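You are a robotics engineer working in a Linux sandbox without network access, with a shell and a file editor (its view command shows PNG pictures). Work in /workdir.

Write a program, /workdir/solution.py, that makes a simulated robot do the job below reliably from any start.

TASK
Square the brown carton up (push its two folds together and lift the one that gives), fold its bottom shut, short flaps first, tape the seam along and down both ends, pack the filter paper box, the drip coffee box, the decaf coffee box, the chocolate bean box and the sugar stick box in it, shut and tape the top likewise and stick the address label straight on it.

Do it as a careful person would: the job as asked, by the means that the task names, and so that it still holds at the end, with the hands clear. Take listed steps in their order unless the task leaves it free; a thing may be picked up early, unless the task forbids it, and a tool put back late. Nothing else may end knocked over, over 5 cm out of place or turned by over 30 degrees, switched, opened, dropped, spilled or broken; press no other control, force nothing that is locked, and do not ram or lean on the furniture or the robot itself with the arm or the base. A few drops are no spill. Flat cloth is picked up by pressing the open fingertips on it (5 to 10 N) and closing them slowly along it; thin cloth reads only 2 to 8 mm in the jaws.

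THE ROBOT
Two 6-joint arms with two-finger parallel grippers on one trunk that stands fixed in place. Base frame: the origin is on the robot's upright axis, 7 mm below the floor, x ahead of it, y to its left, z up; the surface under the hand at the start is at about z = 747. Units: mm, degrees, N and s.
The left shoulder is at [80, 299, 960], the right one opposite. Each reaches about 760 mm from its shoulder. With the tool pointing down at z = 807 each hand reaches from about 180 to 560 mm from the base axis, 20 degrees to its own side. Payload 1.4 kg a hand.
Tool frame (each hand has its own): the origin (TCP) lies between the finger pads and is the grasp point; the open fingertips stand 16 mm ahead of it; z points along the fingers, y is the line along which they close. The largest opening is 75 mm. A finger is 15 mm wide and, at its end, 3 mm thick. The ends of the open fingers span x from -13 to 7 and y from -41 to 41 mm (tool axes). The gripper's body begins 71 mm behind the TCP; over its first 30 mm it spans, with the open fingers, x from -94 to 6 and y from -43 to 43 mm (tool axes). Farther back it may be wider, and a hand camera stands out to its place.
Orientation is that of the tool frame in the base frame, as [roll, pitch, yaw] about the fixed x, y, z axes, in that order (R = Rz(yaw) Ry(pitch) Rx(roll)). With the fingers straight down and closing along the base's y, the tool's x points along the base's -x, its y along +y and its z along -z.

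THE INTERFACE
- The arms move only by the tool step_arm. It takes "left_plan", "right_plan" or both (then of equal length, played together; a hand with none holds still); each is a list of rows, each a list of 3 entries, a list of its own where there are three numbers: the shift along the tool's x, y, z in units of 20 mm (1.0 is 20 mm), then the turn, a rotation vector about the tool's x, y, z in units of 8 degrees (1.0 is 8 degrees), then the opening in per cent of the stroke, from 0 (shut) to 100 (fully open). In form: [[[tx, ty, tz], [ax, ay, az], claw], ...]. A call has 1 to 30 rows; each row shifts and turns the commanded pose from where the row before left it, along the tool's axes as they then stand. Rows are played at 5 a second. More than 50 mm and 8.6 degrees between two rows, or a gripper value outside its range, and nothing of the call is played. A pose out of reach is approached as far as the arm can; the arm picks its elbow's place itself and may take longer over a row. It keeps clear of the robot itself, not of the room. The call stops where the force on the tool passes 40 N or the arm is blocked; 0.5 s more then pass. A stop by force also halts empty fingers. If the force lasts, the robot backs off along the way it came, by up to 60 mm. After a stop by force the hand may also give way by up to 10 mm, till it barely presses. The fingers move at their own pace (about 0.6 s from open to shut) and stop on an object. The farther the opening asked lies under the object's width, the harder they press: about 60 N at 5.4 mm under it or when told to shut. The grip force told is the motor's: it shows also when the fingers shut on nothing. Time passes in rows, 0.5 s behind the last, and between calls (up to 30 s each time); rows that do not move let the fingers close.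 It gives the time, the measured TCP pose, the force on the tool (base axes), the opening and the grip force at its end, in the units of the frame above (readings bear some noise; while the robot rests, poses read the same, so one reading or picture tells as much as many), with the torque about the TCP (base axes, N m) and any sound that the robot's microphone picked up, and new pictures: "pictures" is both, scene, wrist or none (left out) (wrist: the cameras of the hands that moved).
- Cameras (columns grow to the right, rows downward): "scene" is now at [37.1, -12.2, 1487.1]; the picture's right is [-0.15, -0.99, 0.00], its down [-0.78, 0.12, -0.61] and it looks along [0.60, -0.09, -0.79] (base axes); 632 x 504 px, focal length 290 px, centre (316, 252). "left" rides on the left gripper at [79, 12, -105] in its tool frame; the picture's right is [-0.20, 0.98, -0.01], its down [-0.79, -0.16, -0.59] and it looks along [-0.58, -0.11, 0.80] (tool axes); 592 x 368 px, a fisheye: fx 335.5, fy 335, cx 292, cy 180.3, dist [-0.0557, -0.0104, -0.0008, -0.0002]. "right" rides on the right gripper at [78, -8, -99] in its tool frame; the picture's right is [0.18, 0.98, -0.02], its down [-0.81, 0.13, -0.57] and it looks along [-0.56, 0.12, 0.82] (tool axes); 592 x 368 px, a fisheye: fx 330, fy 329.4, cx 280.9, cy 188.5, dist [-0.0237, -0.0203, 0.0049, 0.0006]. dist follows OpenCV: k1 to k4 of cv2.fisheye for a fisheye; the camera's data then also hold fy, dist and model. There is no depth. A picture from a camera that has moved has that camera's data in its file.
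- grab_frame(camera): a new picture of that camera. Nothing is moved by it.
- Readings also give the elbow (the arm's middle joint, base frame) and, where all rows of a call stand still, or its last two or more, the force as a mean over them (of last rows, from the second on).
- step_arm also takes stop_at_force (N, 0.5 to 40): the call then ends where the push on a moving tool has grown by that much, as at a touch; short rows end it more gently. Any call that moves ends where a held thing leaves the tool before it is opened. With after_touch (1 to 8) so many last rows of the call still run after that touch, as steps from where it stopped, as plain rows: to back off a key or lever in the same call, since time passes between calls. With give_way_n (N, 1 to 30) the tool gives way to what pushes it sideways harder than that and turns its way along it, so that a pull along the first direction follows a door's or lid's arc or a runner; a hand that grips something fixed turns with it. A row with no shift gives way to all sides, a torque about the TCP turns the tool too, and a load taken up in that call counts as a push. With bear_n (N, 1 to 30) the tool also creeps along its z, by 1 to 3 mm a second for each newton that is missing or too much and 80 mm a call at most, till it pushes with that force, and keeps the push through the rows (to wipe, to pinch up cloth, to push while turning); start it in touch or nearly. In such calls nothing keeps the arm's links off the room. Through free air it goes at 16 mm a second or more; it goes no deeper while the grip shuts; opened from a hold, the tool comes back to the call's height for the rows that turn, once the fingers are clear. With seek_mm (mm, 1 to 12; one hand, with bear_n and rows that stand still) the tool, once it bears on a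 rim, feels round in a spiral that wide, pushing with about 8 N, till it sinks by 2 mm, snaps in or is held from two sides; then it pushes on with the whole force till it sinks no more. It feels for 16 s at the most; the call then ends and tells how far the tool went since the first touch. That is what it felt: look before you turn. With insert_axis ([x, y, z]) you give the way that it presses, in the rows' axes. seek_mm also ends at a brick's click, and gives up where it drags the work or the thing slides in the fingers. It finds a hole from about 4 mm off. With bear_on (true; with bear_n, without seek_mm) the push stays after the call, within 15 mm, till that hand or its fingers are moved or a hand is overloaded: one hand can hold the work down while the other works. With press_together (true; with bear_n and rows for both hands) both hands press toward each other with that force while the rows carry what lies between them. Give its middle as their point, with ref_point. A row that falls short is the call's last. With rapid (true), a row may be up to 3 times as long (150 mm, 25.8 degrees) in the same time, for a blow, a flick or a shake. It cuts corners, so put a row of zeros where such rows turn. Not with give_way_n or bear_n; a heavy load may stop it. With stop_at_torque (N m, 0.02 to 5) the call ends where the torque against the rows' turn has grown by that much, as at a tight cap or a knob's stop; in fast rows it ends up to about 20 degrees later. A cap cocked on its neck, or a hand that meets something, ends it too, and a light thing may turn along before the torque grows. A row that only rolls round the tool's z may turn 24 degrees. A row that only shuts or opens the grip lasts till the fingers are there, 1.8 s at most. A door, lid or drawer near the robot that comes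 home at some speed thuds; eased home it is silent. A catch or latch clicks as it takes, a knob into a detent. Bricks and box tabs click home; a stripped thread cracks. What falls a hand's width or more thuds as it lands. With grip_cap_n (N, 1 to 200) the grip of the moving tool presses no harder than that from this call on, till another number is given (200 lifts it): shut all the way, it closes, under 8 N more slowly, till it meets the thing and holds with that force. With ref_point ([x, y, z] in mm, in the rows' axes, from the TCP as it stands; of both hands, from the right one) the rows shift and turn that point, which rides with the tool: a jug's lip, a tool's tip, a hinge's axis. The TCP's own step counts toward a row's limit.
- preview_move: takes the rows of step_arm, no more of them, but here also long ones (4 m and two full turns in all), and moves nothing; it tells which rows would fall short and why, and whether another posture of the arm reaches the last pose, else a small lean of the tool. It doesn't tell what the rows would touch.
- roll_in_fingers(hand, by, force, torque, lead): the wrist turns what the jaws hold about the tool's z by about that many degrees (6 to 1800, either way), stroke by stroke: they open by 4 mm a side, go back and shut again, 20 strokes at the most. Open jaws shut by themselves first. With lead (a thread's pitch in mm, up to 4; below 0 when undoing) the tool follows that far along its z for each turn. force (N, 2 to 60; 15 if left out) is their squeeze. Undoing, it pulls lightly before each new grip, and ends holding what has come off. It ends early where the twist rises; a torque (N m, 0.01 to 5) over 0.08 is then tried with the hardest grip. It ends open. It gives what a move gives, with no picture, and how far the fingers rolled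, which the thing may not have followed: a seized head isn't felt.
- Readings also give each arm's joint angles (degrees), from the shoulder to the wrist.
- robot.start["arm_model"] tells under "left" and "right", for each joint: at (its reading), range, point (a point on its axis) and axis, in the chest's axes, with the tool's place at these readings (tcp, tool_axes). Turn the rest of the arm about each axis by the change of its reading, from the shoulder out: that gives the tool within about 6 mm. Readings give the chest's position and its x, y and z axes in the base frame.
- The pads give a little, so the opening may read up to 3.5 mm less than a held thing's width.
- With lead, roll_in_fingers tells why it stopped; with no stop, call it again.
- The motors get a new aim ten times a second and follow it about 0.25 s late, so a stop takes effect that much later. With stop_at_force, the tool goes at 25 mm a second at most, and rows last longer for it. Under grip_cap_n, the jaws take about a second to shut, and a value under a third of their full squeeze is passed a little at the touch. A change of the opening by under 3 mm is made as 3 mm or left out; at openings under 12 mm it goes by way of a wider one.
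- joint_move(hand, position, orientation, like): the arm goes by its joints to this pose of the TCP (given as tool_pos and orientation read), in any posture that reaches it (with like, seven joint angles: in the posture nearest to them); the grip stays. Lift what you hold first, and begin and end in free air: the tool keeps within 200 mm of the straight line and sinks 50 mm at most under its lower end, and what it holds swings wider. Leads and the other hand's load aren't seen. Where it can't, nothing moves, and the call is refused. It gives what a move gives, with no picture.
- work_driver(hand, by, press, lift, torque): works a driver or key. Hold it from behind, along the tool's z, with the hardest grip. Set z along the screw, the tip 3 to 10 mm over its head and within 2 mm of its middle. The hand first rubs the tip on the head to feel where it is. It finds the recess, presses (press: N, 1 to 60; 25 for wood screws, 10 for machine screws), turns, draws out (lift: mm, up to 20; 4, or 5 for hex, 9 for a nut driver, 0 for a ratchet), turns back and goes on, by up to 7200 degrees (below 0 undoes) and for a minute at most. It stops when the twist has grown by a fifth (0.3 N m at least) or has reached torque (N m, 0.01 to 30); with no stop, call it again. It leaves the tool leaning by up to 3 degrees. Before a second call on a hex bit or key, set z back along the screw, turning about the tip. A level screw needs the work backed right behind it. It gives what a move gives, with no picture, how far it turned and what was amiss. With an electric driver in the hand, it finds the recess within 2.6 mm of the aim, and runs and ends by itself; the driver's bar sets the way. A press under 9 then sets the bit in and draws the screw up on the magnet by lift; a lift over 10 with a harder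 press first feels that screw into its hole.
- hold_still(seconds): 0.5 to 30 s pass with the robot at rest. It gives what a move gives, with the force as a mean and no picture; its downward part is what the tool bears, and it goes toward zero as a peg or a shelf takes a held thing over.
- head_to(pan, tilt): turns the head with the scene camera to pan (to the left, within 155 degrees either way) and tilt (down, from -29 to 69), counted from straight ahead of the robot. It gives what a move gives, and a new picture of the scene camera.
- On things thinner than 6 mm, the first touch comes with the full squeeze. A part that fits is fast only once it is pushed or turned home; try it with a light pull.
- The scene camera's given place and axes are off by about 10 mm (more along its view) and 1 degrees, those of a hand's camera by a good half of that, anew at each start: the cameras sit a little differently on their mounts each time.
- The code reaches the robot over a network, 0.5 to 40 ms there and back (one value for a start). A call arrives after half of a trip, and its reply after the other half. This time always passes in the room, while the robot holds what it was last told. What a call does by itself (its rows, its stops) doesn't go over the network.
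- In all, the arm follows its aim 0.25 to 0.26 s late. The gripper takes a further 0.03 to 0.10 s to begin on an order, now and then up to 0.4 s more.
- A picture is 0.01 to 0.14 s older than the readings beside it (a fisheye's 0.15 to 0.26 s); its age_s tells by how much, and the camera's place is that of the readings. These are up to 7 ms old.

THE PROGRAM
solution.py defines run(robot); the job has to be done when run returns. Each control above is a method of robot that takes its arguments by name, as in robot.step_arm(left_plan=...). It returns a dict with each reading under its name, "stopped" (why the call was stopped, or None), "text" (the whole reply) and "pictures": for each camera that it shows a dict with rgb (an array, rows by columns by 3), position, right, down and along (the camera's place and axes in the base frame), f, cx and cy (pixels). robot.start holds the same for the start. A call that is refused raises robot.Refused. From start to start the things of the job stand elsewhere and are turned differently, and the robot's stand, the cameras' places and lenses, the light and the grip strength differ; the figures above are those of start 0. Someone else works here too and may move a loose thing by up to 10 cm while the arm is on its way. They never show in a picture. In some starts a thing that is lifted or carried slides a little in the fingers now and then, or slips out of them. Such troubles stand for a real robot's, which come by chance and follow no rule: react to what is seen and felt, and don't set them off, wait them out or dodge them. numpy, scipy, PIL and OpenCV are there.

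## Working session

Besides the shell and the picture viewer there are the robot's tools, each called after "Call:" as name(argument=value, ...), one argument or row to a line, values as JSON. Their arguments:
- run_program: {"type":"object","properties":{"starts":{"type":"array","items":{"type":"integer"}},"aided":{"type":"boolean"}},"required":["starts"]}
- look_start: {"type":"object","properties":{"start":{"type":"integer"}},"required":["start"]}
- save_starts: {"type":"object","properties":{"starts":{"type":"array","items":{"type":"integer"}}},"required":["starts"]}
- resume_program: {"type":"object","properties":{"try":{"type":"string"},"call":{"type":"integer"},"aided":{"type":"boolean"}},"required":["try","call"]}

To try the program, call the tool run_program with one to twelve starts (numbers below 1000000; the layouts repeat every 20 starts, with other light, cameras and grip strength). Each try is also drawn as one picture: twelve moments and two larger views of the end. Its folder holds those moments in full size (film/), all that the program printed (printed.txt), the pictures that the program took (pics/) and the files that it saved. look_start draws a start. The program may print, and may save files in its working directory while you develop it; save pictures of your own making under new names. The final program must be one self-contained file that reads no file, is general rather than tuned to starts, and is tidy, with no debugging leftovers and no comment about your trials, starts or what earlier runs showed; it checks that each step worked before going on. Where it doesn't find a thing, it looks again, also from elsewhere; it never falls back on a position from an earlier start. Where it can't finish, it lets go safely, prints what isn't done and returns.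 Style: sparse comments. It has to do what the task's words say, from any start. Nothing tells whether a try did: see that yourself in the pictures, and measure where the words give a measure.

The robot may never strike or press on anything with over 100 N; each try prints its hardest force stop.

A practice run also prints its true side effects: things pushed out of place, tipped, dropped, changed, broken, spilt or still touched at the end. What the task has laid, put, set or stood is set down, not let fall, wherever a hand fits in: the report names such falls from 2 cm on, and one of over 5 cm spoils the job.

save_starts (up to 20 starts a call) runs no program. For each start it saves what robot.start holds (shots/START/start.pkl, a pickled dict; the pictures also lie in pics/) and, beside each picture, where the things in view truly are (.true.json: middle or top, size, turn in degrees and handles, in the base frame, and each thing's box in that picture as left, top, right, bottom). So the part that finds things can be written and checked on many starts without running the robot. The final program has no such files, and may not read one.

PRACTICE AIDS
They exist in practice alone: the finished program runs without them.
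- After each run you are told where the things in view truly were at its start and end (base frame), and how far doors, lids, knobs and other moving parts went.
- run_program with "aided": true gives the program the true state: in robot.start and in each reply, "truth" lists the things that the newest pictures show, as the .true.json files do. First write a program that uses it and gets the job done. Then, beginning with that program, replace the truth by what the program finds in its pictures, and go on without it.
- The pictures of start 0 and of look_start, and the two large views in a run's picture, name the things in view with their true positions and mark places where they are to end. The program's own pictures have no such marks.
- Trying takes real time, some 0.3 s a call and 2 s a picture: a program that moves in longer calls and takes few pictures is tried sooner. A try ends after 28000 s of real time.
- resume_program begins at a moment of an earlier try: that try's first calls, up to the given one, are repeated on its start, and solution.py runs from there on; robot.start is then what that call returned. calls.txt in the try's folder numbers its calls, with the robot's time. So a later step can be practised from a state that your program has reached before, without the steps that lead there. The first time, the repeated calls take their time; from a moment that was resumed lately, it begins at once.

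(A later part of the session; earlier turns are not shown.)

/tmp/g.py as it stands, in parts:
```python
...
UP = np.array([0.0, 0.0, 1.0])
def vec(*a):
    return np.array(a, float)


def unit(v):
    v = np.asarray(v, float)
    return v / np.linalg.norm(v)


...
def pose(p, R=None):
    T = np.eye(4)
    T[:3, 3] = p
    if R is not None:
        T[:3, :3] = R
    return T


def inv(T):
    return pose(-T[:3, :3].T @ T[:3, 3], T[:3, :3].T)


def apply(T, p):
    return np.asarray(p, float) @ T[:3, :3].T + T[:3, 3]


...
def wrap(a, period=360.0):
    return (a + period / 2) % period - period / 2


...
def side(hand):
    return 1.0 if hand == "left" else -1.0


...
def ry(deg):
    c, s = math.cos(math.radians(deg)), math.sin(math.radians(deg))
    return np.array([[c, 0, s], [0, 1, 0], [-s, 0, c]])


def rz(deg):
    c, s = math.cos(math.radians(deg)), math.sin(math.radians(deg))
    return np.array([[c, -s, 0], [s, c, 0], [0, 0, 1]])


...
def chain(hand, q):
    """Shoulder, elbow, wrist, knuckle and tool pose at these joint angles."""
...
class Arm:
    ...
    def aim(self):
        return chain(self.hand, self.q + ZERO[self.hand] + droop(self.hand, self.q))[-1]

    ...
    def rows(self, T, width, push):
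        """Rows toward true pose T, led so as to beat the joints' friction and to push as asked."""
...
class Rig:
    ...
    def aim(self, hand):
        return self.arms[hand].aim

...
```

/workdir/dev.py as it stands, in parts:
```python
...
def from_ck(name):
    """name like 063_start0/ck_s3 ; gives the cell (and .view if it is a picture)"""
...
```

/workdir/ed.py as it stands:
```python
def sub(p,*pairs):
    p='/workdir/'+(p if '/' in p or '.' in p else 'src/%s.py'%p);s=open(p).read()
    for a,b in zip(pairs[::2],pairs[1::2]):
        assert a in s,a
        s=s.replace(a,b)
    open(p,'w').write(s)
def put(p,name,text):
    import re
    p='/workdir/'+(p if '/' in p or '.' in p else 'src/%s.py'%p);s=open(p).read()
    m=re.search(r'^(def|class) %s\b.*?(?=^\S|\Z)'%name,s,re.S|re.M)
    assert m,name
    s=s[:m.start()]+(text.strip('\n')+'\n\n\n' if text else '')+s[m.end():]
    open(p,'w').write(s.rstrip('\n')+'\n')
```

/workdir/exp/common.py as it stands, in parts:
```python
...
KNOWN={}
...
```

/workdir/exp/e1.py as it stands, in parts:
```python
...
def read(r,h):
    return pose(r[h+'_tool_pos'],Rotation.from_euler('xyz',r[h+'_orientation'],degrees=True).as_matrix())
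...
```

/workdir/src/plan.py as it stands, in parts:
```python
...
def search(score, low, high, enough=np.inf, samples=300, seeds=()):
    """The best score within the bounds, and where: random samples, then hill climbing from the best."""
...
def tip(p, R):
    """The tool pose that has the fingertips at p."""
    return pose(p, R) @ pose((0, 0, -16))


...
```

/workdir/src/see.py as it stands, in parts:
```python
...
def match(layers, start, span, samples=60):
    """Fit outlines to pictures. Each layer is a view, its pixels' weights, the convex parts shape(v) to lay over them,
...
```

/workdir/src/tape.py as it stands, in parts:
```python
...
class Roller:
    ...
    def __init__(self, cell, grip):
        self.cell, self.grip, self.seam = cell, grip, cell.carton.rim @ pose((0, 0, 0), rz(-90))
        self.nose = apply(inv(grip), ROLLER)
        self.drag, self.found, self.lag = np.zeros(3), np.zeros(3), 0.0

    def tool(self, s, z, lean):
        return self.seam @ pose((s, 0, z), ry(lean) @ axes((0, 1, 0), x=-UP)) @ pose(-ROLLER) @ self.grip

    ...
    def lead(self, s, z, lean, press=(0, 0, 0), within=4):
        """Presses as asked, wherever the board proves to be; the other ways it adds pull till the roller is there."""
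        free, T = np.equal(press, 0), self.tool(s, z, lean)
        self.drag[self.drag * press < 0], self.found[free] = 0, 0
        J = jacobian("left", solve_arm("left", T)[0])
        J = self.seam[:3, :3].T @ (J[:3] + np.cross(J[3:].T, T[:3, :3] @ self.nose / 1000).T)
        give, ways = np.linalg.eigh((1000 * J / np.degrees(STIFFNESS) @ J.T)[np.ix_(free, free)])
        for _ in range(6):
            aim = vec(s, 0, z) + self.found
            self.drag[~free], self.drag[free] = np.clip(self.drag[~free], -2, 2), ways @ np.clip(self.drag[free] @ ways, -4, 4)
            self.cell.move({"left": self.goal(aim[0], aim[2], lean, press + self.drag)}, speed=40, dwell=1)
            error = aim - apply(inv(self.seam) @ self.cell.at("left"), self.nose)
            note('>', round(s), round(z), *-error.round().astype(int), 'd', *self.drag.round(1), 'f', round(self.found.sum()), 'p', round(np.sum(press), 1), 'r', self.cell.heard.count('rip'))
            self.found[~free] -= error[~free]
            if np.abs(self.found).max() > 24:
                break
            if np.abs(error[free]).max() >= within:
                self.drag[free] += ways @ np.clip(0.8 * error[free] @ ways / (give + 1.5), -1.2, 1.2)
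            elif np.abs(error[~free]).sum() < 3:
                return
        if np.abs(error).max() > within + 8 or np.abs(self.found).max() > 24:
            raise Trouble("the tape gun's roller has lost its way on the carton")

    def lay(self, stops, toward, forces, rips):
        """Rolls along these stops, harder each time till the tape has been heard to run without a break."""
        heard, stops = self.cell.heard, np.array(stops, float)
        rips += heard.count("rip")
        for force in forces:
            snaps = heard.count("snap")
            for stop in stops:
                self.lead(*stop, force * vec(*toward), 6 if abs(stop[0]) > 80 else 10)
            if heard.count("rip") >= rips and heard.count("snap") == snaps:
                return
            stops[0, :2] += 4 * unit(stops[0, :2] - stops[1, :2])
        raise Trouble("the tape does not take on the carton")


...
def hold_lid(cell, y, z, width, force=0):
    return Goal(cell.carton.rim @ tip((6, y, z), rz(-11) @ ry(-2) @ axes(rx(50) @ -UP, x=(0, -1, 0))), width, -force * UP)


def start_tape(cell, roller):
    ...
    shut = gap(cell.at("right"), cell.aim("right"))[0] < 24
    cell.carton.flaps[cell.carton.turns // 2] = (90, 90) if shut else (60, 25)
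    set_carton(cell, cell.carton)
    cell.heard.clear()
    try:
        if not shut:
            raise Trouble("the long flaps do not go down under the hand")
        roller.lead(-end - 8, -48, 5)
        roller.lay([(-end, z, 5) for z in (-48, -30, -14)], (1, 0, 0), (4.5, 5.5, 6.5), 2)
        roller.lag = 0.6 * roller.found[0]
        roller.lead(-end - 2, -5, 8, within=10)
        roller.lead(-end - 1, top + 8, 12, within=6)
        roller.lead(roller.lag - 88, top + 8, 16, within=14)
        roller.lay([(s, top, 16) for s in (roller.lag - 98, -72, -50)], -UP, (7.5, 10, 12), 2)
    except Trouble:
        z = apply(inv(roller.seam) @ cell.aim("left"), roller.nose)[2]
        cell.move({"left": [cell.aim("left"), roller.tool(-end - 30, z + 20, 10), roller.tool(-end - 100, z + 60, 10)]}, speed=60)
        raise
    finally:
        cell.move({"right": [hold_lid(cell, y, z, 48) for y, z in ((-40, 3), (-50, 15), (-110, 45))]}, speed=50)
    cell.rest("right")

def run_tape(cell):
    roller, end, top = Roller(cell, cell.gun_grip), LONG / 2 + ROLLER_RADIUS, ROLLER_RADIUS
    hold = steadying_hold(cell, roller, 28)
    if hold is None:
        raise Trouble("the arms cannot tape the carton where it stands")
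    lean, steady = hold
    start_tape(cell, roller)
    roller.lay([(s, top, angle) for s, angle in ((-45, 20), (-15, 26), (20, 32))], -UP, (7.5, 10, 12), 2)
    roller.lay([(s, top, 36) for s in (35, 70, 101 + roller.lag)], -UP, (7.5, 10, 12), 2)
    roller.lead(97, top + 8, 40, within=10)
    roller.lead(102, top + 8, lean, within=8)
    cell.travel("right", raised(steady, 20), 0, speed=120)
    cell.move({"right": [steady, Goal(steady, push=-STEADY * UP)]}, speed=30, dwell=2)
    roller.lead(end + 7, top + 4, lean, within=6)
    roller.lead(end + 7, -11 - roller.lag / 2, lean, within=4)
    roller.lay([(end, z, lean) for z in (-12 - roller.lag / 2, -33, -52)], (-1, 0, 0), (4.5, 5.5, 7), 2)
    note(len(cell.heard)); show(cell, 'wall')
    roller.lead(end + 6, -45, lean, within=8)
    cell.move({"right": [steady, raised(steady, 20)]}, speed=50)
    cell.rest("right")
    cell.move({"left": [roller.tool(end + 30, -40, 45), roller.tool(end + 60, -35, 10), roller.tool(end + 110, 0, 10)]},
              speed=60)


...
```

```bash
cd /workdir && for s in 263 19 5 248 266; do echo $s; T=1 W=220 ./lg 081 $s 8 8 | sed -n '/^near t/,/^long/p' | sed -E 's/ t=[0-9]+//; s/ lag\[\]//; s/ F\[[^]]*\]//g; s/ o[0-9]+//g; s/ t90//; s/ r\[[^]]*\]//g; s/ ([bfrl]bf|bw)=[0-9]+//g; s/ C\[.*y-[0-9]+//; s/ x\[[^]]*\]//' | { [ $s = 263 -o $s = 5 ] && cat || tail -4; }; done; sed -n 114,117p src/fold.py; grep -A8 'def hinge' src/things.py
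```

```text
263
near l[561 129 914] e[0 -1 1] e[0 0 -2] btf=28 ltf=88 rtf=81 
>a10 l[543 129 920] e[9 2 3] e[-5 1 0] btf=28 ftf=6 ltf=88 rtf=81 
>a10 l[542 129 920] e[8 2 3] e[-4 1 -1] btf=29 ftf=6 ltf=88 rtf=81 
>a10 l[541 129 920] e[8 2 3] e[-4 1 -1] btf=30 ftf=6 ltf=88 rtf=81 
>a10 l[540 130 921] e[6 3 4] e[-4 1 -1] btf=30 ftf=7 ltf=88 rtf=81 
>a20 l[538 130 921] e[13 3 5] e[-8 1 2] btf=32 ftf=8 ltf=88 rtf=82 
>a20 l[536 130 920] e[12 3 5] e[-7 1 1] btf=33 ftf=9 ltf=88 rtf=82 
>a20 l[533 130 920] e[8 3 4] e[-7 1 1] btf=33 ftf=11 ltf=87 rtf=83 
>a20 l[531 130 919] e[6 3 4] e[-5 1 1] btf=35 ftf=13 ltf=87 rtf=83 
>a30 l[525 130 917] e[10 4 5] e[-8 1 3] btf=39 ftf=17 ltf=87 rtf=84 
>a30 l[520 130 916] e[5 4 4] e[-5 1 1] btf=43 ftf=22 ltf=88 rtf=85 
>a40 l[485 126 899] e[-22 1 -8] e[5 -1 0] btf=59 ftf=61 ltf=88 rtf=88 
>a40 l[463 126 887] e[-44 1 -20] e[4 -1 0] btf=59 ftf=28 ltf=88 rtf=87 
>a40 l[483 123 886] e[-24 -2 -21] e[4 -1 0] btf=59 ftf=24 ltf=88 rtf=87 
>a40 l[485 123 887] e[-22 -2 -20] e[5 -1 -2] btf=60 ftf=23 ltf=88 rtf=87 
>a40 l[485 123 887] e[-22 -2 -20] e[4 -1 -2] btf=60 ftf=23 ltf=88 rtf=87 
>a50 l[483 123 888] e[-17 -1 -13] e[1 -2 -3] btf=68 ftf=23 ltf=89 rtf=88 
>a50 l[485 122 888] e[-15 -2 -12] e[1 -2 -3] btf=68 ftf=23 ltf=89 rtf=88 
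>a50 l[487 122 891] e[-13 -2 -10] e[1 -2 -3] btf=68 ftf=23 ltf=89 rtf=88 
>a50 l[487 122 891] e[-13 -2 -10] e[1 -2 -3] btf=68 ftf=23 ltf=89 rtf=88 
>a50 l[487 122 891] e[-13 -2 -10] e[1 -2 -3] btf=68 ftf=23 ltf=89 rtf=88 
>a62 l[485 123 886] e[-8 -1 -5] e[1 -1 -2] btf=76 ftf=23 ltf=89 rtf=88 
>a62 l[487 122 886] e[-6 -1 -5] e[1 -1 -2] btf=76 ftf=21 ltf=89 rtf=88 
>a75 l[486 122 880] e[-1 -1 1] e[1 -1 -1] btf=84 ftf=20 ltf=89 rtf=89 
both l[486 122 880] e[-1 -1 1] e[1 -1 -1] btf=84 ftf=20 ltf=89 rtf=89 
long l[483 122 879] e[-2 -1 17] e[2 0 1] btf=90 ftf=20 ltf=90 rtf=90 
19
>a62 l[484 125 888] e[-6 0 -10] e[3 -5 0] btf=74 ftf=21 ltf=89 rtf=88 
>a75 l[487 124 887] e[2 -1 1] e[3 -6 1] btf=82 ftf=17 ltf=89 rtf=89 
both l[487 124 887] e[2 -1 1] e[3 -6 1] btf=82 ftf=17 ltf=89 rtf=89 
long l[481 124 885] e[-1 -1 16] e[3 -4 2] btf=90 ftf=20 ltf=90 rtf=90 
5
near l[553 119 910] e[-4 -5 6] e[0 -1 1] btf=27 ltf=87 rtf=80 
>a10 l[538 119 916] e[8 -4 7] e[-5 0 3] btf=27 ftf=6 ltf=87 rtf=80 
>a10 l[538 119 915] e[8 -4 6] e[-5 0 3] btf=28 ftf=6 ltf=87 rtf=81 
>a10 l[537 119 915] e[7 -4 6] e[-5 0 3] btf=28 ftf=7 ltf=87 rtf=81 
>a10 l[536 119 915] e[6 -4 6] e[-4 0 3] btf=28 ftf=7 ltf=87 rtf=81 
>a10 l[536 119 914] e[6 -4 6] e[-4 0 3] btf=29 ftf=7 ltf=87 rtf=81 
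>a20 l[534 119 914] e[14 -3 7] e[-8 0 6] btf=30 ftf=8 ltf=87 rtf=82 
>a20 l[532 119 914] e[12 -4 6] e[-7 0 5] btf=31 ftf=10 ltf=87 rtf=82 
>a20 l[529 119 913] e[9 -4 5] e[-6 0 5] btf=32 ftf=12 ltf=87 rtf=83 
>a20 l[526 119 912] e[6 -3 5] e[-5 0 4] btf=34 ftf=14 ltf=87 rtf=83 
>a30 l[520 119 910] e[9 -3 6] e[-8 0 6] btf=37 ftf=19 ltf=87 rtf=84 
>a30 l[497 119 899] e[-15 -2 -4] e[-1 0 0] btf=49 ftf=45 ltf=88 rtf=87 
>a30 l[484 119 897] e[-27 -3 -6] e[-1 0 0] btf=49 ftf=54 ltf=88 rtf=88 
>a30 l[485 119 897] e[-27 -3 -6] e[-1 0 0] btf=49 ftf=54 ltf=88 rtf=88 
>a30 l[495 118 900] e[-16 -4 -4] e[-1 0 -1] btf=50 ftf=47 ltf=88 rtf=88 
>a40 l[493 117 898] e[-10 -4 -1] e[3 -1 0] btf=60 ftf=49 ltf=88 rtf=88 
>a40 l[494 117 896] e[-9 -4 -2] e[3 -1 0] btf=60 ftf=50 ltf=88 rtf=88 
>a40 l[494 117 896] e[-9 -4 -3] e[3 -1 0] btf=60 ftf=51 ltf=88 rtf=88 
>a40 l[494 117 896] e[-9 -4 -3] e[3 -1 0] btf=60 ftf=51 ltf=88 rtf=88 
>a40 l[494 117 896] e[-9 -4 -3] e[3 -1 0] btf=60 ftf=50 ltf=88 rtf=88 
>a50 l[490 117 891] e[-6 -4 -1] e[1 -2 -3] btf=69 ftf=56 ltf=89 rtf=88 
>a62 l[488 116 883] e[0 -4 0] e[1 -2 -1] btf=76 ftf=63 ltf=89 rtf=88 
>a75 l[493 113 877] e[10 -7 6] e[2 -1 0] btf=84 ftf=66 ltf=89 rtf=89 
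>a75 l[491 113 877] e[8 -7 6] e[2 -2 0] btf=84 ftf=66 ltf=89 rtf=89 
>a75 l[486 114 874] e[3 -6 3] e[2 -2 0] btf=84 ftf=72 ltf=89 rtf=89 
both l[486 114 874] e[3 -6 3] e[2 -2 0] btf=84 ftf=72 ltf=89 rtf=89 
long l[478 115 855] e[-3 -5 1] e[1 0 2] btf=90 ftf=90 ltf=90 rtf=90 
248
>a75 l[495 120 886] e[10 -4 5] e[2 1 1] btf=81 ftf=64 rtf=89 
>a75 l[486 121 883] e[0 -3 2] e[2 1 1] btf=81 ftf=71 rtf=89 
both l[486 121 883] e[0 -3 2] e[2 1 1] btf=81 ftf=71 rtf=89 
long l[488 123 864] e[5 0 -1] e[0 2 0] btf=90 ftf=90 ltf=90 rtf=90 
266
>a75 l[497 122 886] e[10 -1 5] e[4 3 1] btf=81 ftf=66 rtf=89 
>a75 l[489 123 885] e[2 -1 3] e[3 2 -2] btf=84 ftf=70 rtf=89 
both l[489 123 885] e[2 -1 3] e[3 2 -2] btf=84 ftf=70 rtf=89 
long l[488 125 863] e[4 2 -1] e[3 2 0] btf=90 ftf=90 ltf=90 rtf=90 
def spring(angle):
    """The force that it takes to fold a long flap this far; it eases once the crease has broken."""
    return np.interp(angle, (0, 10, 20, 30, 45, 75, 90), (0, 3, 4.5, 6, 6, 5, 6))

    def hinge(self, bearing):
        """The frame of the flap's hinge that lies this way from the middle: x outward, z up."""
        reach, drop = ((WIDE - BOARD) / 2, 0) if bearing % 180 == 0 else ((LONG - BOARD) / 2, 4)
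        return self.rim @ pose(rz(bearing) @ vec(reach, 0, -drop), rz(bearing))

    def shaft(self):
        """All that lies outside the open carton's walls and upright flaps."""
        return [Block(self.hinge(a) @ pose((150 - BOARD / 2, 0, FLAP - 100)), (300, 800, 200)) for a in (0, 90, 180, 270)]
```

```bash
cd /workdir && for s in 233 274; do echo $s; T=1 W=220 ./lg 081 $s 4 4 | sed -n '/^short t/,/^TROUBLE/p' | sed -E 's/ t=[0-9]+//; s/ lag\[\]//; s/ F\[[^]]*\]//g; s/ o[0-9]+//g; s/ t90//; s/ [lr]\[[^]]*\]//g; s/ ([bfrl]tf)=[0-9]+//g; s/ C\[.*y-[0-9]+//; s/ x\[[^]]*\]//' | awk '{k=$1} k!=p&&NR>1{print last} {p=k;last=$0} END{print last}' | cut -c1-110; done; grep -h '^short' runs/0{79,80,81}_*/log.txt | grep -oE '[lr]bf=1[0-9][0-9]' | cut -c1,5-6 | sort | uniq -c | tr -s ' \n' ' '
```

```text
233
short e[4 5 1] e[9 -8 2] bw=85 lbf=35 rbf=33 
carton@176 1 [459 108] 9 off [5 -2] 4 shear -5 [30 -1] err [-1 6] -1
short e[23 -7 37] e[-2 -9 -2] bw=87 fbf=10 lbf=134 rbf=169 
carton@188 1 [468 100] 14 off [8 -9] 5 shear 0 [90 -2] err [0 1] 0
carton@189 1 [469 100] 14 off [1 0] 0 shear 0 [90 -2] err [0 0] 0
moved e[-4 -4 -1] e[3 -1 -1] bw=88 lbf=80 rbf=100 
>let go e[0 1 -2] e[1 0 -1] bw=88 lbf=80 rbf=100 
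carton@204 1 [461 111] 8 off [1 -4] 3 shear 0 [90 0] err [0 1] 1
>a10 e[1 -2 -4] e[-3 2 1] bbf=11 bw=91 fbf=9 lbf=80 rbf=100 
>a20 e[2 0 -6] e[-4 2 2] bbf=19 bw=91 fbf=13 lbf=80 rbf=100 
>a30 e[8 2 -4] e[-6 4 5] bbf=24 bw=91 fbf=16 lbf=82 rbf=100 
>a40 e[-3 3 -4] e[1 4 -6] bbf=36 bw=89 fbf=50 lbf=86 rbf=100 
>a50 e[-8 -1 -6] e[6 -1 -6] bbf=51 bw=90 fbf=64 lbf=88 rbf=100 
>a62 e[2 -1 2] e[1 0 -3] bbf=52 bw=90 fbf=70 lbf=88 rbf=100 
>a75 e[7 -2 4] e[1 -1 -2] bbf=60 bw=90 fbf=80 lbf=89 rbf=100 
long e[23 4 -2] e[-3 -2 -4] bbf=31 btf=-3 bw=90 fbf=90 lbf=90 rbf=100 
TROUBLE the long flaps do not fold fold_bottom:1767 press_long_flaps:1747
274
short e[3 5 5] e[11 -8 3] bw=84 lbf=33 rbf=30 
carton@164 1 [467 113] 5 off [3 -1] 2 shear -8 [23 -2] err [-3 10] -1
short e[19 -4 41] e[-4 -1 -2] bw=87 fbf=5 lbf=125 rbf=167 
carton@177 1 [476 110] 10 off [9 -4] 6 shear 0 [90 -3] err [-2 4] 1
carton@178 1 [476 110] 10 off [0 0] 0 shear 0 [90 -3] err [-3 4] 1
moved e[-5 -4 -2] e[6 0 3] bw=88 lbf=73 rbf=100 
>let go e[-1 0 1] e[0 1 0] bw=88 lbf=73 rbf=100 
carton@193 1 [464 111] 7 off [4 -5] 2 shear 0 [90 -2] err [-2 4] 1
>a10 e[0 -1 -1] e[-2 2 0] bbf=10 bw=90 fbf=8 lbf=73 rbf=100 
>a20 e[9 1 0] e[-7 3 2] bbf=11 bw=90 fbf=9 lbf=74 rbf=100 
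>a30 e[19 5 3] e[-11 5 4] bbf=13 bw=91 fbf=9 lbf=75 rbf=100 
>a40 e[31 8 7] e[-13 8 8] bbf=15 bw=91 fbf=9 ftf=-4 lbf=76 rbf=100 
>a50 e[41 9 10] e[-13 9 12] bbf=20 bw=91 fbf=8 ftf=-10 lbf=78 rbf=100 
>a62 e[48 10 12] e[-12 11 18] t91 bbf=27 bw=92 fbf=8 ftf=-14 lbf=81 rbf=100 
>a75 e[-8 -9 -9] e[3 6 10] t91 bbf=66 bw=90 fbf=53 lbf=88 rbf=100 
long e[4 -6 7] e[6 8 24] t91 bbf=67 bw=90 fbf=53 lbf=88 rbf=100 
TROUBLE the long flaps do not fold fold_bottom:1767 press_long_flaps:1747
 1 l12 1 l13 31 l16 35 r16 1 r17 
```

```bash
cd /workdir && for s in 081_start220 081_start274 078_start10; do echo $s; grep -hE '^held t|^carton@|^  held' runs/$s/log.txt | grep -B3 '^held' | grep -v '^--' | sed -E 's/ +/ /g; s/held t=[0-9]+ l.* r\[/r[/; s/ off.*err/ err/; s/\. / /g; s/\.\]/]/g' | cut -c1-130; done; sed -n 1,206p src/rig.py
```

```text
081_start220
carton@265 1 [463 132] 0 err [-1 1] 2 tilt 90
 held [ 3.9 -2.9 1.7 -2.3 -1.9 -1.4] 0.98
 held [-3.3 -0.6 1.4 -3.3 1.5 -2.4] 0.98
r[455 80 921] e[-11 0 -8] F[-1 -1 20] o48 C[388 137 864] y-91 t90 bbf=90 bw=88 fbf=91 lbf=98 rbf=101 
081_start274
carton@392 1 [465 129] 0 err [-4 -1] 0 tilt 90
 held [ 1.1 -1.4 1.7 -2.3 0.2 -2.3] 0.9
 held [-2.2 -2.2 0.5 -1.9 1.8 -3.1] 0.98
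r[458 75 921] e[-10 -2 -8] F[1 0 20] o48 C[393 132 864] y-90 t90 bbf=90 bw=90 fbf=90 lbf=90 rbf=99 
carton@484 1 [471 118] -1 err [-3 0] 0 tilt 90
 held [ 0.5 -0.8 2.5 -2.2 -1.6 -1.1] 0.96
 held [ 0.9 -1.3 2.4 -1.6 2.2 -3.4] 0.97
r[463 64 921] e[-10 -2 -8] F[0 0 18] o48 C[397 122 864] y-91 t90 bbf=90 bw=90 fbf=90 lbf=90 rbf=99 
078_start10
carton@301 1 [466 128] -1 err [2 1] 5 tilt 90
 held [ 2.9 -0.4 -0 1.3 -0.8 0.6] 0.81
 held [-2.9 -1.8 2.3 -1.9 0.2 -4.2] 0.92
r[459 78 916] e[-6 2 -5] F[0 -1 19] o40 C[389 137 857] y-95 t90 bbf=91 bw=88 fbf=91 lbf=99 rbf=100 


class Trouble(Exception):
    pass


def reading(reply, hand):
    R = Rotation.from_euler("xyz", reply[hand + "_orientation"], degrees=True).as_matrix()
    return FOOTING[hand] @ pose(reply[hand + "_tool_pos"], R)


def gap(A, B):
    return np.linalg.norm(B[:3, 3] - A[:3, 3]), np.linalg.norm(logr(A[:3, :3].T @ B[:3, :3]))


def nudge(a):
    return pose(a[:3], rotv(a[3:6]))


DOWN = axes((0, 0, -1), x=(-1, 0, 0))
STIFFNESS = np.radians([80.0, 80.0, 80.0, 10.0, 10.0, 10.0])
FRICTION = vec(0.33, 0.85, 0.6, 0.55, 0.55, 0.6)
SAG = vec(0, 0.1, 0.02, 0.35, 0.4, 0.3)
BACKLASH = vec(0.17, 0.04, 0, 0.04, 0.07, 0.05)
STROKE = 75.0


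def droop(hand, q):
    weight = vec(0, 0, -10)
    lever = chain(hand, q)[-1][:3, :3] @ vec(-0.035, 0, -0.1)
    return SAG * (jacobian(hand, q).T @ np.r_[weight, np.cross(lever, weight)])


class Arm:
    """One arm: its calibration, and what it was last told."""

    def __init__(self, hand, reply):
        self.hand = hand
        self.mount = inv(reading(reply, hand)) @ View(reply["pictures"][hand]).T
        self.sent = reading(reply, hand)
        self.q = solve_arm(hand, self.sent)[0]
        self.heading = np.zeros(6)
        self.trim = np.zeros(6)
        self.push = np.zeros(6)
        self.load = (0.0, np.zeros(3))
        self.width = min(STROKE, reply[hand + "_opening"])

    def true_pose(self, q):
        return chain(self.hand, q + ZERO[self.hand] + droop(self.hand, q) - BACKLASH * self.heading)[-1]

    @property
    def aim(self):
        return chain(self.hand, self.q + ZERO[self.hand] + droop(self.hand, self.q))[-1]

    def motor_angles(self, T):
        q, margin = solve_arm(self.hand, T)
        if margin < -3:
            raise Trouble("the %s hand cannot reach %s" % (self.hand, T[:3, 3].round()))
        return q - ZERO[self.hand] - droop(self.hand, q)

    def strain(self, q, T, push):
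        lift = self.load[0] * UP
        return jacobian(self.hand, q).T @ (push + np.r_[lift, np.cross(T[:3, :3] @ self.load[1] / 1000, lift)]) / STIFFNESS

    def strained(self, goal):
        q = solve_arm(self.hand, goal.T)[0]
        return q + self.strain(q, goal.T, goal.push) - ZERO[self.hand]

    def rows(self, T, width, push):
        """Rows toward true pose T, led so as to beat the joints' friction and to push as asked."""
        q = self.motor_angles(T)
        self.heading = np.clip(self.heading + 5 * (q - self.q), -1, 1)
        self.trim *= np.exp(-np.abs(q - self.q) / 3)
        self.q, self.width, self.push = q, width, push
        lead = (FRICTION + BACKLASH) * self.heading + self.trim + self.strain(q, T, push)
        q = np.clip(q + lead, LIMITS[:, 0] + 0.3, LIMITS[:, 1] - 0.3)
        q[2] = max(q[2], FORE_BEND + 8)
        return chain(self.hand, q)[-1]


class Rig:
    def __init__(self, robot):
        self.robot = robot
        self.last = robot.start
        self.arms = {h: Arm(h, robot.start) for h in HANDS}
        self.head, self.gaze = np.eye(4), None
        self.white = {}
        self.heard = []

    def call(self, name, **kw):
        reply = getattr(self.robot, name)(**kw)
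        for line in reply["text"].splitlines():
            if line.startswith("heard: "):
                self.heard += line[7:].split(", ")
        if "left_tool_pos" in reply:
            self.last = reply
        return reply

    def joints(self, hand):
        return solve_arm(hand, reading(self.last, hand))[0]

    def at(self, hand):
        return self.arms[hand].true_pose(self.joints(hand))

    def aim(self, hand):
        return self.arms[hand].aim

    def opening(self, hand):
        return self.last[hand + "_opening"]

    def play(self, paths, **kw):
        """paths: for each hand a list of (true pose, opening in mm, wrench), all of one length."""
        goals = {h: [(self.arms[h].rows(*step), step[1]) for step in path] for h, path in paths.items()}
        marks = {h: [(self.arms[h].sent, None)] for h in paths}
        for i in range(len(next(iter(paths.values())))):
            spans = [gap(marks[h][-1][0], goals[h][i][0]) for h in paths]
            n = max(1, math.ceil(max(max(d / 49, a / 8.4) for d, a in spans)))
            for h in paths:
                A, (B, width) = marks[h][-1][0], goals[h][i]
                marks[h] += [(blend(A, B, (k + 1) / n), width) for k in range(n)]
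        total = len(next(iter(marks.values()))) - 1
        size = math.ceil(total / math.ceil(total / 30))
        for first in range(0, total, size):
            plans = {}
            for h in paths:
                part = marks[h][first:first + size + 1]
                steps = [(inv(A) @ B, width) for (A, _), (B, width) in zip(part, part[1:])]
                plans[h + "_plan"] = [[(D[:3, 3] / 20).tolist(), (logr(D[:3, :3]) / 8).tolist(),
                                       float(np.clip(100 * width / STROKE, 0, 100))] for D, width in steps]
                self.arms[h].sent = part[-1][0]
            try:
                reply = self.call("step_arm", **plans, **kw)
            except self.robot.Refused as refusal:
                reply = {"stopped": str(refusal)}
            if reply["stopped"] or "out of reach" in reply["text"]:
                for h in paths:
                    self.resync(h)
                if reply["stopped"] or max(map(float, re.findall(r"short by ([\d.]+) mm", reply["text"])), default=99) > 10:
                    for h in paths:
                        self.arms[h].q, self.arms[h].trim, self.arms[h].push = self.joints(h), np.zeros(6), np.zeros(6)
                    raise Trouble(reply["stopped"] or "an arm fell short of its goal")

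    def resync(self, hand):
        """Makes the robot's commanded pose known again."""
        self.arms[hand].sent = reading(self.last, hand)
        try:
            self.call("joint_move", hand=hand, position=list(self.last[hand + "_tool_pos"]),
                      orientation=list(self.last[hand + "_orientation"]), like=list(self.last[hand + "_joint angles"]))
        except self.robot.Refused as refusal:
            print("The %s arm keeps its last aim: %s" % (hand, refusal))

    def leg(self, hand, A, B, speed, joints):
        d, a = gap(A, B)
        n = max(1, math.ceil(max(5 * d / speed, a / min(7.5, max(2.5, speed / 12)))))
        if not joints:
            return n, lambda s: blend(A, B, s)
        qa, qb = solve_arm(hand, A)[0], solve_arm(hand, B)[0]
        return math.ceil(1.1 * n), lambda s: chain(hand, qa + s * (qb - qa))[-1]

    def move(self, goals, speed=150, joints=False, dwell=0, **kw):
        """goals: for each hand a list of Goal; the hands pass their goals together."""
        goals = {h: [g if isinstance(g, Goal) else Goal(g) for g in (G if isinstance(G, list) else [G])]
                 for h, G in goals.items()}
        now = {h: (self.aim(h), self.arms[h].width, self.arms[h].push) for h in goals}
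        paths = {h: [] for h in goals}
        for i in range(max(map(len, goals.values()))):
            stage = {h: G[min(i, len(G) - 1)] for h, G in goals.items()}
            pace = min([g.speed for g in stage.values() if g.speed] or [speed])
            for h, g in stage.items():
                self.arms[h].motor_angles(g.T)
            legs = {h: self.leg(h, now[h][0], g.T, pace, joints) for h, g in stage.items()}
            n = max([k for k, _ in legs.values()]
                    + [math.ceil(np.linalg.norm((g.push - now[h][2])[:3]) / 4) for h, g in stage.items()])
            for h, g in stage.items():
                _, width, push = now[h]
                width = width if g.width is None else g.width
                paths[h] += [(legs[h][1](s), width, push + s * (g.push - push)) for s in np.arange(1, n + 1) / n]
                now[h] = (g.T, width, g.push)
        for h, path in paths.items():
            path += path[-1:] * dwell
            for T, _, _ in path:
                if solve_arm(h, T)[1] < -3:
                    raise Trouble("the %s hand cannot pass %s" % (h, T[:3, 3].round()))
        return self.play(paths, **kw)

    def go(self, hand, T, width=None, push=None, **kw):
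        return self.move({hand: Goal(T, width, push)}, **kw)

    def grip(self, hand, width, **kw):
        arm = self.arms[hand]
        return self.play({hand: [(arm.aim, width, arm.push)] * (8 if kw else 4)}, **kw)

    def settle(self, *hands, within=1.2, tries=3):
        for _ in range(tries):
            off = [h for h in hands if gap(self.at(h), self.aim(h))[0] > within]
            if not off:
                break
            for h in off:
                arm = self.arms[h]
                error = arm.q + BACKLASH * arm.heading - self.joints(h)
                far = np.abs(error) > 0.1
                flip = far & (np.sign(error) * arm.heading < 0.9)
                arm.trim = np.clip(np.where(flip, 0, arm.trim + 0.8 * error * far), -2, 2)
                arm.heading = np.where(far, np.sign(error), arm.heading)
            self.play({h: [(self.aim(h), self.arms[h].width, self.arms[h].push)] for h in off})
```

```bash
cd /workdir && cat > t3.py <<'E'
import glob,re,sys
o=[]
for d in sorted(sum([glob.glob(f'runs/{r}_*') for r in sys.argv[1:]],[])):
    step=0;cur=None
    for l in open(d+'/log.txt'):
        w=l.split()
        if l.startswith('STEP'): step=int(w[1])
        if l.startswith('held t=') and step==5: cur={'n':d[6:].replace('_start','/')};o.append(cur)
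        elif l.startswith('held t='): cur=None
        if cur is None or not l.startswith('> '): continue
        if w[2]=='-5': cur['r0']=w[15]
        if w[2]=='12' and w[13]=='-7.5' and int(w[1])<-48: cur[min(int(w[1]),-50)//20]='%s:%s'%(w[11],w[15])
        if w[2]=='12' and w[1]=='20' : cur['mid']=w[11];cur=None
print(' | '.join(' '.join(c.values()) for c in o if len(c)>2))
E
python3 t3.py 079 080 081
```

```text
79/10 3 0:4 0:5 0:6 -1 | 79/19 3 0:4 0:4 0:5 0 | 79/220 3 0:4 -1:5 -1:6 -2 | 79/220 2 0:3 0:4 0:5 -1 | 79/222 3 0:4 -1:4 -1:5 -2 | 79/227 3 0:4 -2:5 -2:6 -3 | 79/233 3 0:4 -1:5 -1:6 -3 | 79/234 3 0:4 0:5 0:6 -1 | 79/235 3 0:4 -2:5 -2:6 -2 | 79/237 3 0:4 -2:5 -2:6 -3 | 79/5 2 0:3 0:4 0:5 -1 | 79/6 3 0:4 -1:5 -1:6 -2 | 80/16 2 0:3 1:4 1:5 1 | 80/19 2 6:3 6:4 6:5 5 | 80/220 2 0:3 -1:4 -1:5 -3 | 80/222 2 0:3 -2:4 -2:5 -3 | 80/233 2 0:3 -2:4 -2:5 -3 | 80/234 2 0:3 -2:4 -1:5 -2 | 80/237 3 0:4 -3:5 -3:6 -4 | 80/244 3 -2:5 -2:5 -2:6 -3 | 80/248 3 0:3 -1:3 -1:4 -1 | 80/251 3 -2:4 -2:5 -2:6 -3 | 80/5 3 0:3 -1:4 -1:5 -2 | 81/19 2 0:3 -1:4 -1:5 -2 | 81/220 2 0:2 0:2 0:2 | 81/233 3 0:4 0:5 0:6 -2 | 81/233 2 0:3 0:4 0:5 -2 | 81/241 3 0:4 -2:5 -2:6 -3 | 81/248 2 0:3 -2:4 -2:5 -3 | 81/248 3 0:4 -1:5 -1:6 -2 | 81/262 2 0:3 -1:3 -2:5 -3 | 81/263 3 0:4 0:5 0:5 0 | 81/263 2 0:3 2:4 2:5 1 | 81/266 3 -3:4 -3:5 -3:6 -5 | 81/266 3 -3:4 -3:5 -3:6 -3 | 81/270 2 0:2 -1:2 -1:2 -2 | 81/274 2 0:2 -1:2 -1:2 | 81/274 2 0:3 1:4 1:5 0 | 81/5 2 1:3 0:4 0:5 -2
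```

```bash
cd /workdir && cat > evs.py <<'E'
# true sideways offset of the roller from the seam at the first wall
exec(open('dev.py').read());from_ck('');rows=[]
for d in sorted(sum([glob.glob(f'runs/{r}_*') for r in sys.argv[1:]],[])):
  r=d[5:];L=[];cur=None
  for l in open(d+'/log.txt'):
    w=l.split()
    if l.startswith('held t='): m=re.search(r'C\[(\d+) +(\d+) +\d+\] y(\S+)',l);cur=dict(C=m and list(map(float,m.groups())),y=[],p=set(),q=set(),r=0);L.append(cur)
    if cur and l.startswith('> ') and w[13] not in('0','0.0') and int(w[1])<-48:
        cur['y'].append(int(w[4]));cur['p' if int(w[2])<0 else 'q'].add(w[13])
        if len(cur['p'])==1 and int(w[2])<0: cur['r']=int(w[15])
    if l.startswith('> -15'): cur=None
  V=[]
  for n in sorted(int(f.split('_v')[1][:-4]) for f in glob.glob(f'runs/{r}/ck_v*.pkl')):
    c=from_ck(f'{r}/ck_v{n}');v=c.view
    if c.holding['left']!='gun' or c.aim('left')[1,3]<150 or v.camera!='scene' or c.arms['right'].width!=70: continue
    G=chain('left',v.hands['left'][0])[-1]@inv(c.gun_grip);t=KNOWN['red tape gun']
    V.append((apply(inv(G),vec(*t['centre']))[2],-2.44*(t['tilt']-math.degrees(math.acos(G[2,2]))),c.carton))
  if len(V)!=len(L): continue
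  for (dz,dt,k),l in zip(V,L):
    if not l['C'] or not l['y']: continue
    yaw=wrap(l['C'][2]+90,180);p=vec(*l['C'][:2],0)-rz(yaw)@ry(90*k.turns+90)@vec(77,3,0)
    dc=apply(inv(pose(p,rz(yaw)))@k.place,vec(0,100,0))[0]
    rows.append((dz+dt+dc+np.mean(l['y']),dz,dt,dc,np.mean(l['y']),'%s%d%d%d'%(' B T'[k.turns],l['r'],len(l['p']),len(l['q']))))
rows.sort();print(*['%d:%s'%(round(r[0]),r[5]) for r in rows]);A=np.array([r[:5] for r in rows]);print(A.mean(0),A.std(0))
E
python3 evs.py 079 080 081
```

```text
-23:B030 -22:B030 -21:B030 -14:B033 -13:B021 -13:B213 -13:B121 -12:B311 -12:B311 -12:T130 -12:T122 -12:B311 -11:B213 -11:T130 -11:B311 -11:B211 -11:B311 -11:B311 -11:B211 -11:B211 -11:B211 -10:B312 -10:B122 -10:T311 -10:B311 -9:B311 -9:B311 -9:B211 -9:B211 -9:B211 -8:B311 -8:B211 -8:B311 -8:B311 -8:B311 -8:T311 -7:B211 -7:B311 -7:B122 -7:B211 -7:T311 -7:T311 -7:B311 -6:T311 -6:T311 -6:B211 -6:T311 -5:B121 -5:T311 -5:B311 -4:T211 -4:B311 -4:T311 -4:T311 -2:T211 -2:B311 -1:B121 2:T330 3:T030 6:T130 7:T311 7:T310 12:T030
[-7.7 -2.8 -4.3 -0.4 -0.2] [6.1 2.1 2.3 5.  1.7]
```

```bash
cd /workdir && cat > t1.py <<'E'
exec(open('/workdir/ed.py').read())
sub('src/tape.py','''        self.drag, self.found, self.lag = np.zeros(3), np.zeros(3), 0.0

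    def tool(self, s, z, lean):
        return self.seam @ pose((s, 0, z), ry(lean)''','''        self.drag, self.found, self.lag, self.aside = np.zeros(3), np.zeros(3), 0.0, 0.0

    def point(self, s, z, lean):
        """The wrist sags under the gun without reading so, which draws a low roller toward the robot."""
        return vec(s, self.aside + 7 * math.cos(math.radians(lean)), z)

    def tool(self, s, z, lean):
        return self.seam @ pose(self.point(s, z, lean), ry(lean)''','aim = vec(s, 0, z) + self.found','aim = self.point(s, z, lean) + self.found',
'''    def lay(self, stops, toward, forces, rips):
        """Rolls along these stops, harder each time till the tape has been heard to run without a break."""
        heard, stops = self.cell.heard, np.array(stops, float)
        rips += heard.count("rip")
        for force in forces:
            snaps = heard.count("snap")
            for stop in stops:
                self.lead(*stop, force * vec(*toward), 6 if abs(stop[0]) > 80 else 10)
            if heard.count("rip") >= rips and heard.count("snap") == snaps:
                return
            stops[0, :2] += 4 * unit(stops[0, :2] - stops[1, :2])
''','''    def lay(self, stops, press):
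        """Rolls along these stops till the tape is heard to run without a break: harder each time, and more to one side."""
        heard, stops, press = self.cell.heard, np.array(stops, float), vec(*press)
        rips = heard.count("rip") + 2
        for share, aside in ((1, 0), (1.25, 6), (1.4, -12), (1.6, 6)):
            if aside:
                self.aside += aside
                stops[0, :2] += 3 * unit(stops[0, :2] - stops[1, :2])
                self.lead(*(stops[0, :2] - 6 * unit(press)[::2]), stops[0, 2], within=7)
            snaps = heard.count("snap")
            for stop in stops:
                self.lead(*stop, share * press, 6 if abs(stop[0]) > 80 else 10)
            if heard.count("rip") >= rips and heard.count("snap") == snaps:
                return
''','(1, 0, 0), (4.5, 5.5, 6.5), 2)','(4.5, 0, 0))','(-1, 0, 0), (4.5, 5.5, 7), 2)','(-4.5, 0, 0))','tip((6, y, z), rz(-11)','tip((1 + force / 2.5, y, z), rz(-11)')
s=open('src/tape.py').read().replace('-UP, (7.5, 10, 12), 2)','-7.5 * UP)');open('src/tape.py','w').write(s)
E
python3 t1.py; for a in "080 16 5" "080 234 5" "081 233 5" "081 270 5"; do ./tl $a | head -1 | cut -c1-520; done
```

```text
-134,-48:-2 3 0 f0 r0 x3|-126,-48*:2 2 0 f0 r0|-126,-30*:1 -4 -2 f2 r1|-126,-14*:0 -5 -3 f3 r1|-126,-52*:1 1 2 f3 r2|-126,-30*:0 -5 -4 f4 r2|-126,-14*:0 -5 -4 f5 r2|-128,-5:-4 0 3 f0 r2|-126,20:-2 -1 1 f0 r2|-85,20:-5 -2 -3 f0 r2|SNAP|-95,12*:-1 -3 0 f0 r3|-72,12*:-7 1 0 f1 r4 x3|-50,12*:0 1 0 f1 r5|-99,12*:4 -1 0 f0 r7 x3|-72,12*:-3 2 0 f0 r8 x4|-50,12*:4 1 0 f1 r9|-45,12*:7 2 0 f1 r11 x4|-15,12*:-10 -3 0 f1 r12 x3|20,12*:4 -2 -1 f1 r14|35,12*:0 -3 -1 f0 r14|70,12*:-1 -5 0 f-1 r15|104,12*:-1 -4 0 f-1 r16|97,20:8 -
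-134,-48:1 1 -3 f0 r0 x5|-126,-48*:1 -1 -2 f6 r0 x2|-126,-30*:0 -5 -6 f7 r0|-126,-14*:0 -5 -5 f7 r0|-126,-52*:1 -2 0 f7 r1|-126,-30*:1 -5 -4 f8 r1 x3|-126,-14*:0 2 4 f9 r2|-128,-5:1 3 9 f0 r2 x3|-126,20:4 -2 -1 f0 r2|-83,20:3 -4 -6 f0 r2|-93,12*:5 -1 -2 f0 r3|-72,12*:-8 1 0 f-2 r4|-50,12*:-10 1 0 f-1 r5 x2|-45,12*:0 0 0 f-1 r6|-15,12*:1 -1 -1 f-1 r7|20,12*:0 -2 -1 f-2 r8|35,12*:-1 -2 -1 f-3 r9|70,12*:-2 -2 0 f-3 r10|106,12*:0 -5 1 f-3 r11|97,20:10 -3 8 f0 r11|102,20:1 -6 5 f0 r11 x2|132,16:3 -4 2 f0 r11|132,-14:2 -
-134,-48:1 0 -2 f0 r0|-126,-48*:1 3 -1 f7 r0 x2|-126,-30*:0 0 -3 f8 r1|-126,-14*:0 -1 -3 f8 r1|-126,-52*:1 5 5 f8 r2|-126,-30*:0 -1 -3 f9 r3|-126,-14*:0 -2 -3 f9 r3|-128,-5:-2 1 3 f0 r3|-126,20:3 2 2 f0 r3|-82,20:3 1 1 f0 r3|-92,12*:4 -1 0 f0 r4|-72,12*:-7 1 0 f0 r5|-50,12*:-9 1 0 f0 r6|-45,12*:-8 0 0 f0 r6|-15,12*:-8 -1 -1 f-1 r7|20,12*:-7 -2 -1 f-2 r8|35,12*:-7 -1 -1 f-3 r9|70,12*:-10 -2 0 f-4 r10 x2|107,12*:-4 -1 0 f-4 r11|97,20:10 0 4 f0 r11|102,20:5 2 0 f0 r11|132,16:4 1 0 f0 r11|132,-14:4 0 -2 f0 r11 x2|126,-
-134,-48:-1 0 -3 f0 r0|-126,-48*:1 0 -1 f8 r0 x2|-126,-30*:0 0 -1 f9 r1|-126,-14*:0 -1 0 f9 r2|-128,-5:-1 1 5 f0 r2|-126,20:0 2 4 f0 r2|-82,20:1 -1 -1 f0 r2|-92,12*:5 -3 0 f0 r2|-72,12*:-9 -1 0 f-1 r2 x2|-50,12*:-7 -2 0 f-1 r2|SNAP|-96,12*:3 -1 0 f-1 r4 x3|-72,12*:-2 0 0 f-1 r5 x4|-50,12*:3 1 0 f-1 r6|-100,12*:1 -1 0 f-2 r8 x4|-72,12*:-6 1 0 f-2 r9 x4|-50,12*:3 1 0 f-1 r10|-45,12*:3 0 0 f0 r12 x4|-15,12*:-9 -2 0 f-2 r13 x3|20,12*:3 1 -1 f-2 r14|35,12*:6 0 0 f-3 r15|70,12*:4 -1 0 f-3 r16|107,12*:5 -1 0 f-3 r17|97,20
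```

```bash
cd /workdir && grep -ho 'heard: .*snap.*' runs/0{79,80,81}_*/log.txt | sort | uniq -c; for r in 079 080 081; do for d in runs/${r}_*; do s=${d#*start}; for st in 5 9; do ./tl $r $s $st | grep -oE '\|132,16:.{0,330}' | sed -E 's/:[^|]* r/:/g; s/ x[0-9]//g; s/\|132,-45.*//; s/\|132,16//; s/\|132,-[0-9]+:[0-9]+//; s/126,//g; s/\*//g' | python3 -c "
import sys,re
for l in sys.stdin:
    p=l.strip().split('|');n=int(p[0][1:]);o=''
    for w in p[1:]:
        if w=='SNAP': o+='s'
        elif re.match(r'-\d+:\d+$',w): m=int(w.split(':')[1]);o+=str(m-n);n=m
    print(o)"; done; done; done | sort | uniq -c | tr -s ' \n' ' '
```

```text
      5 heard: rip, snap, rip
     66 heard: snap
     31 heard: snap, rip
      1 heard: snap, rip, snap, rip
      4 heard: snap, thud
 1 001211 2 011 2 0s101 1 0s11 1 100000100 10 101 7 110 20 111 1 s100001 5 s101 2 s110 2 s111 2 s210 
```

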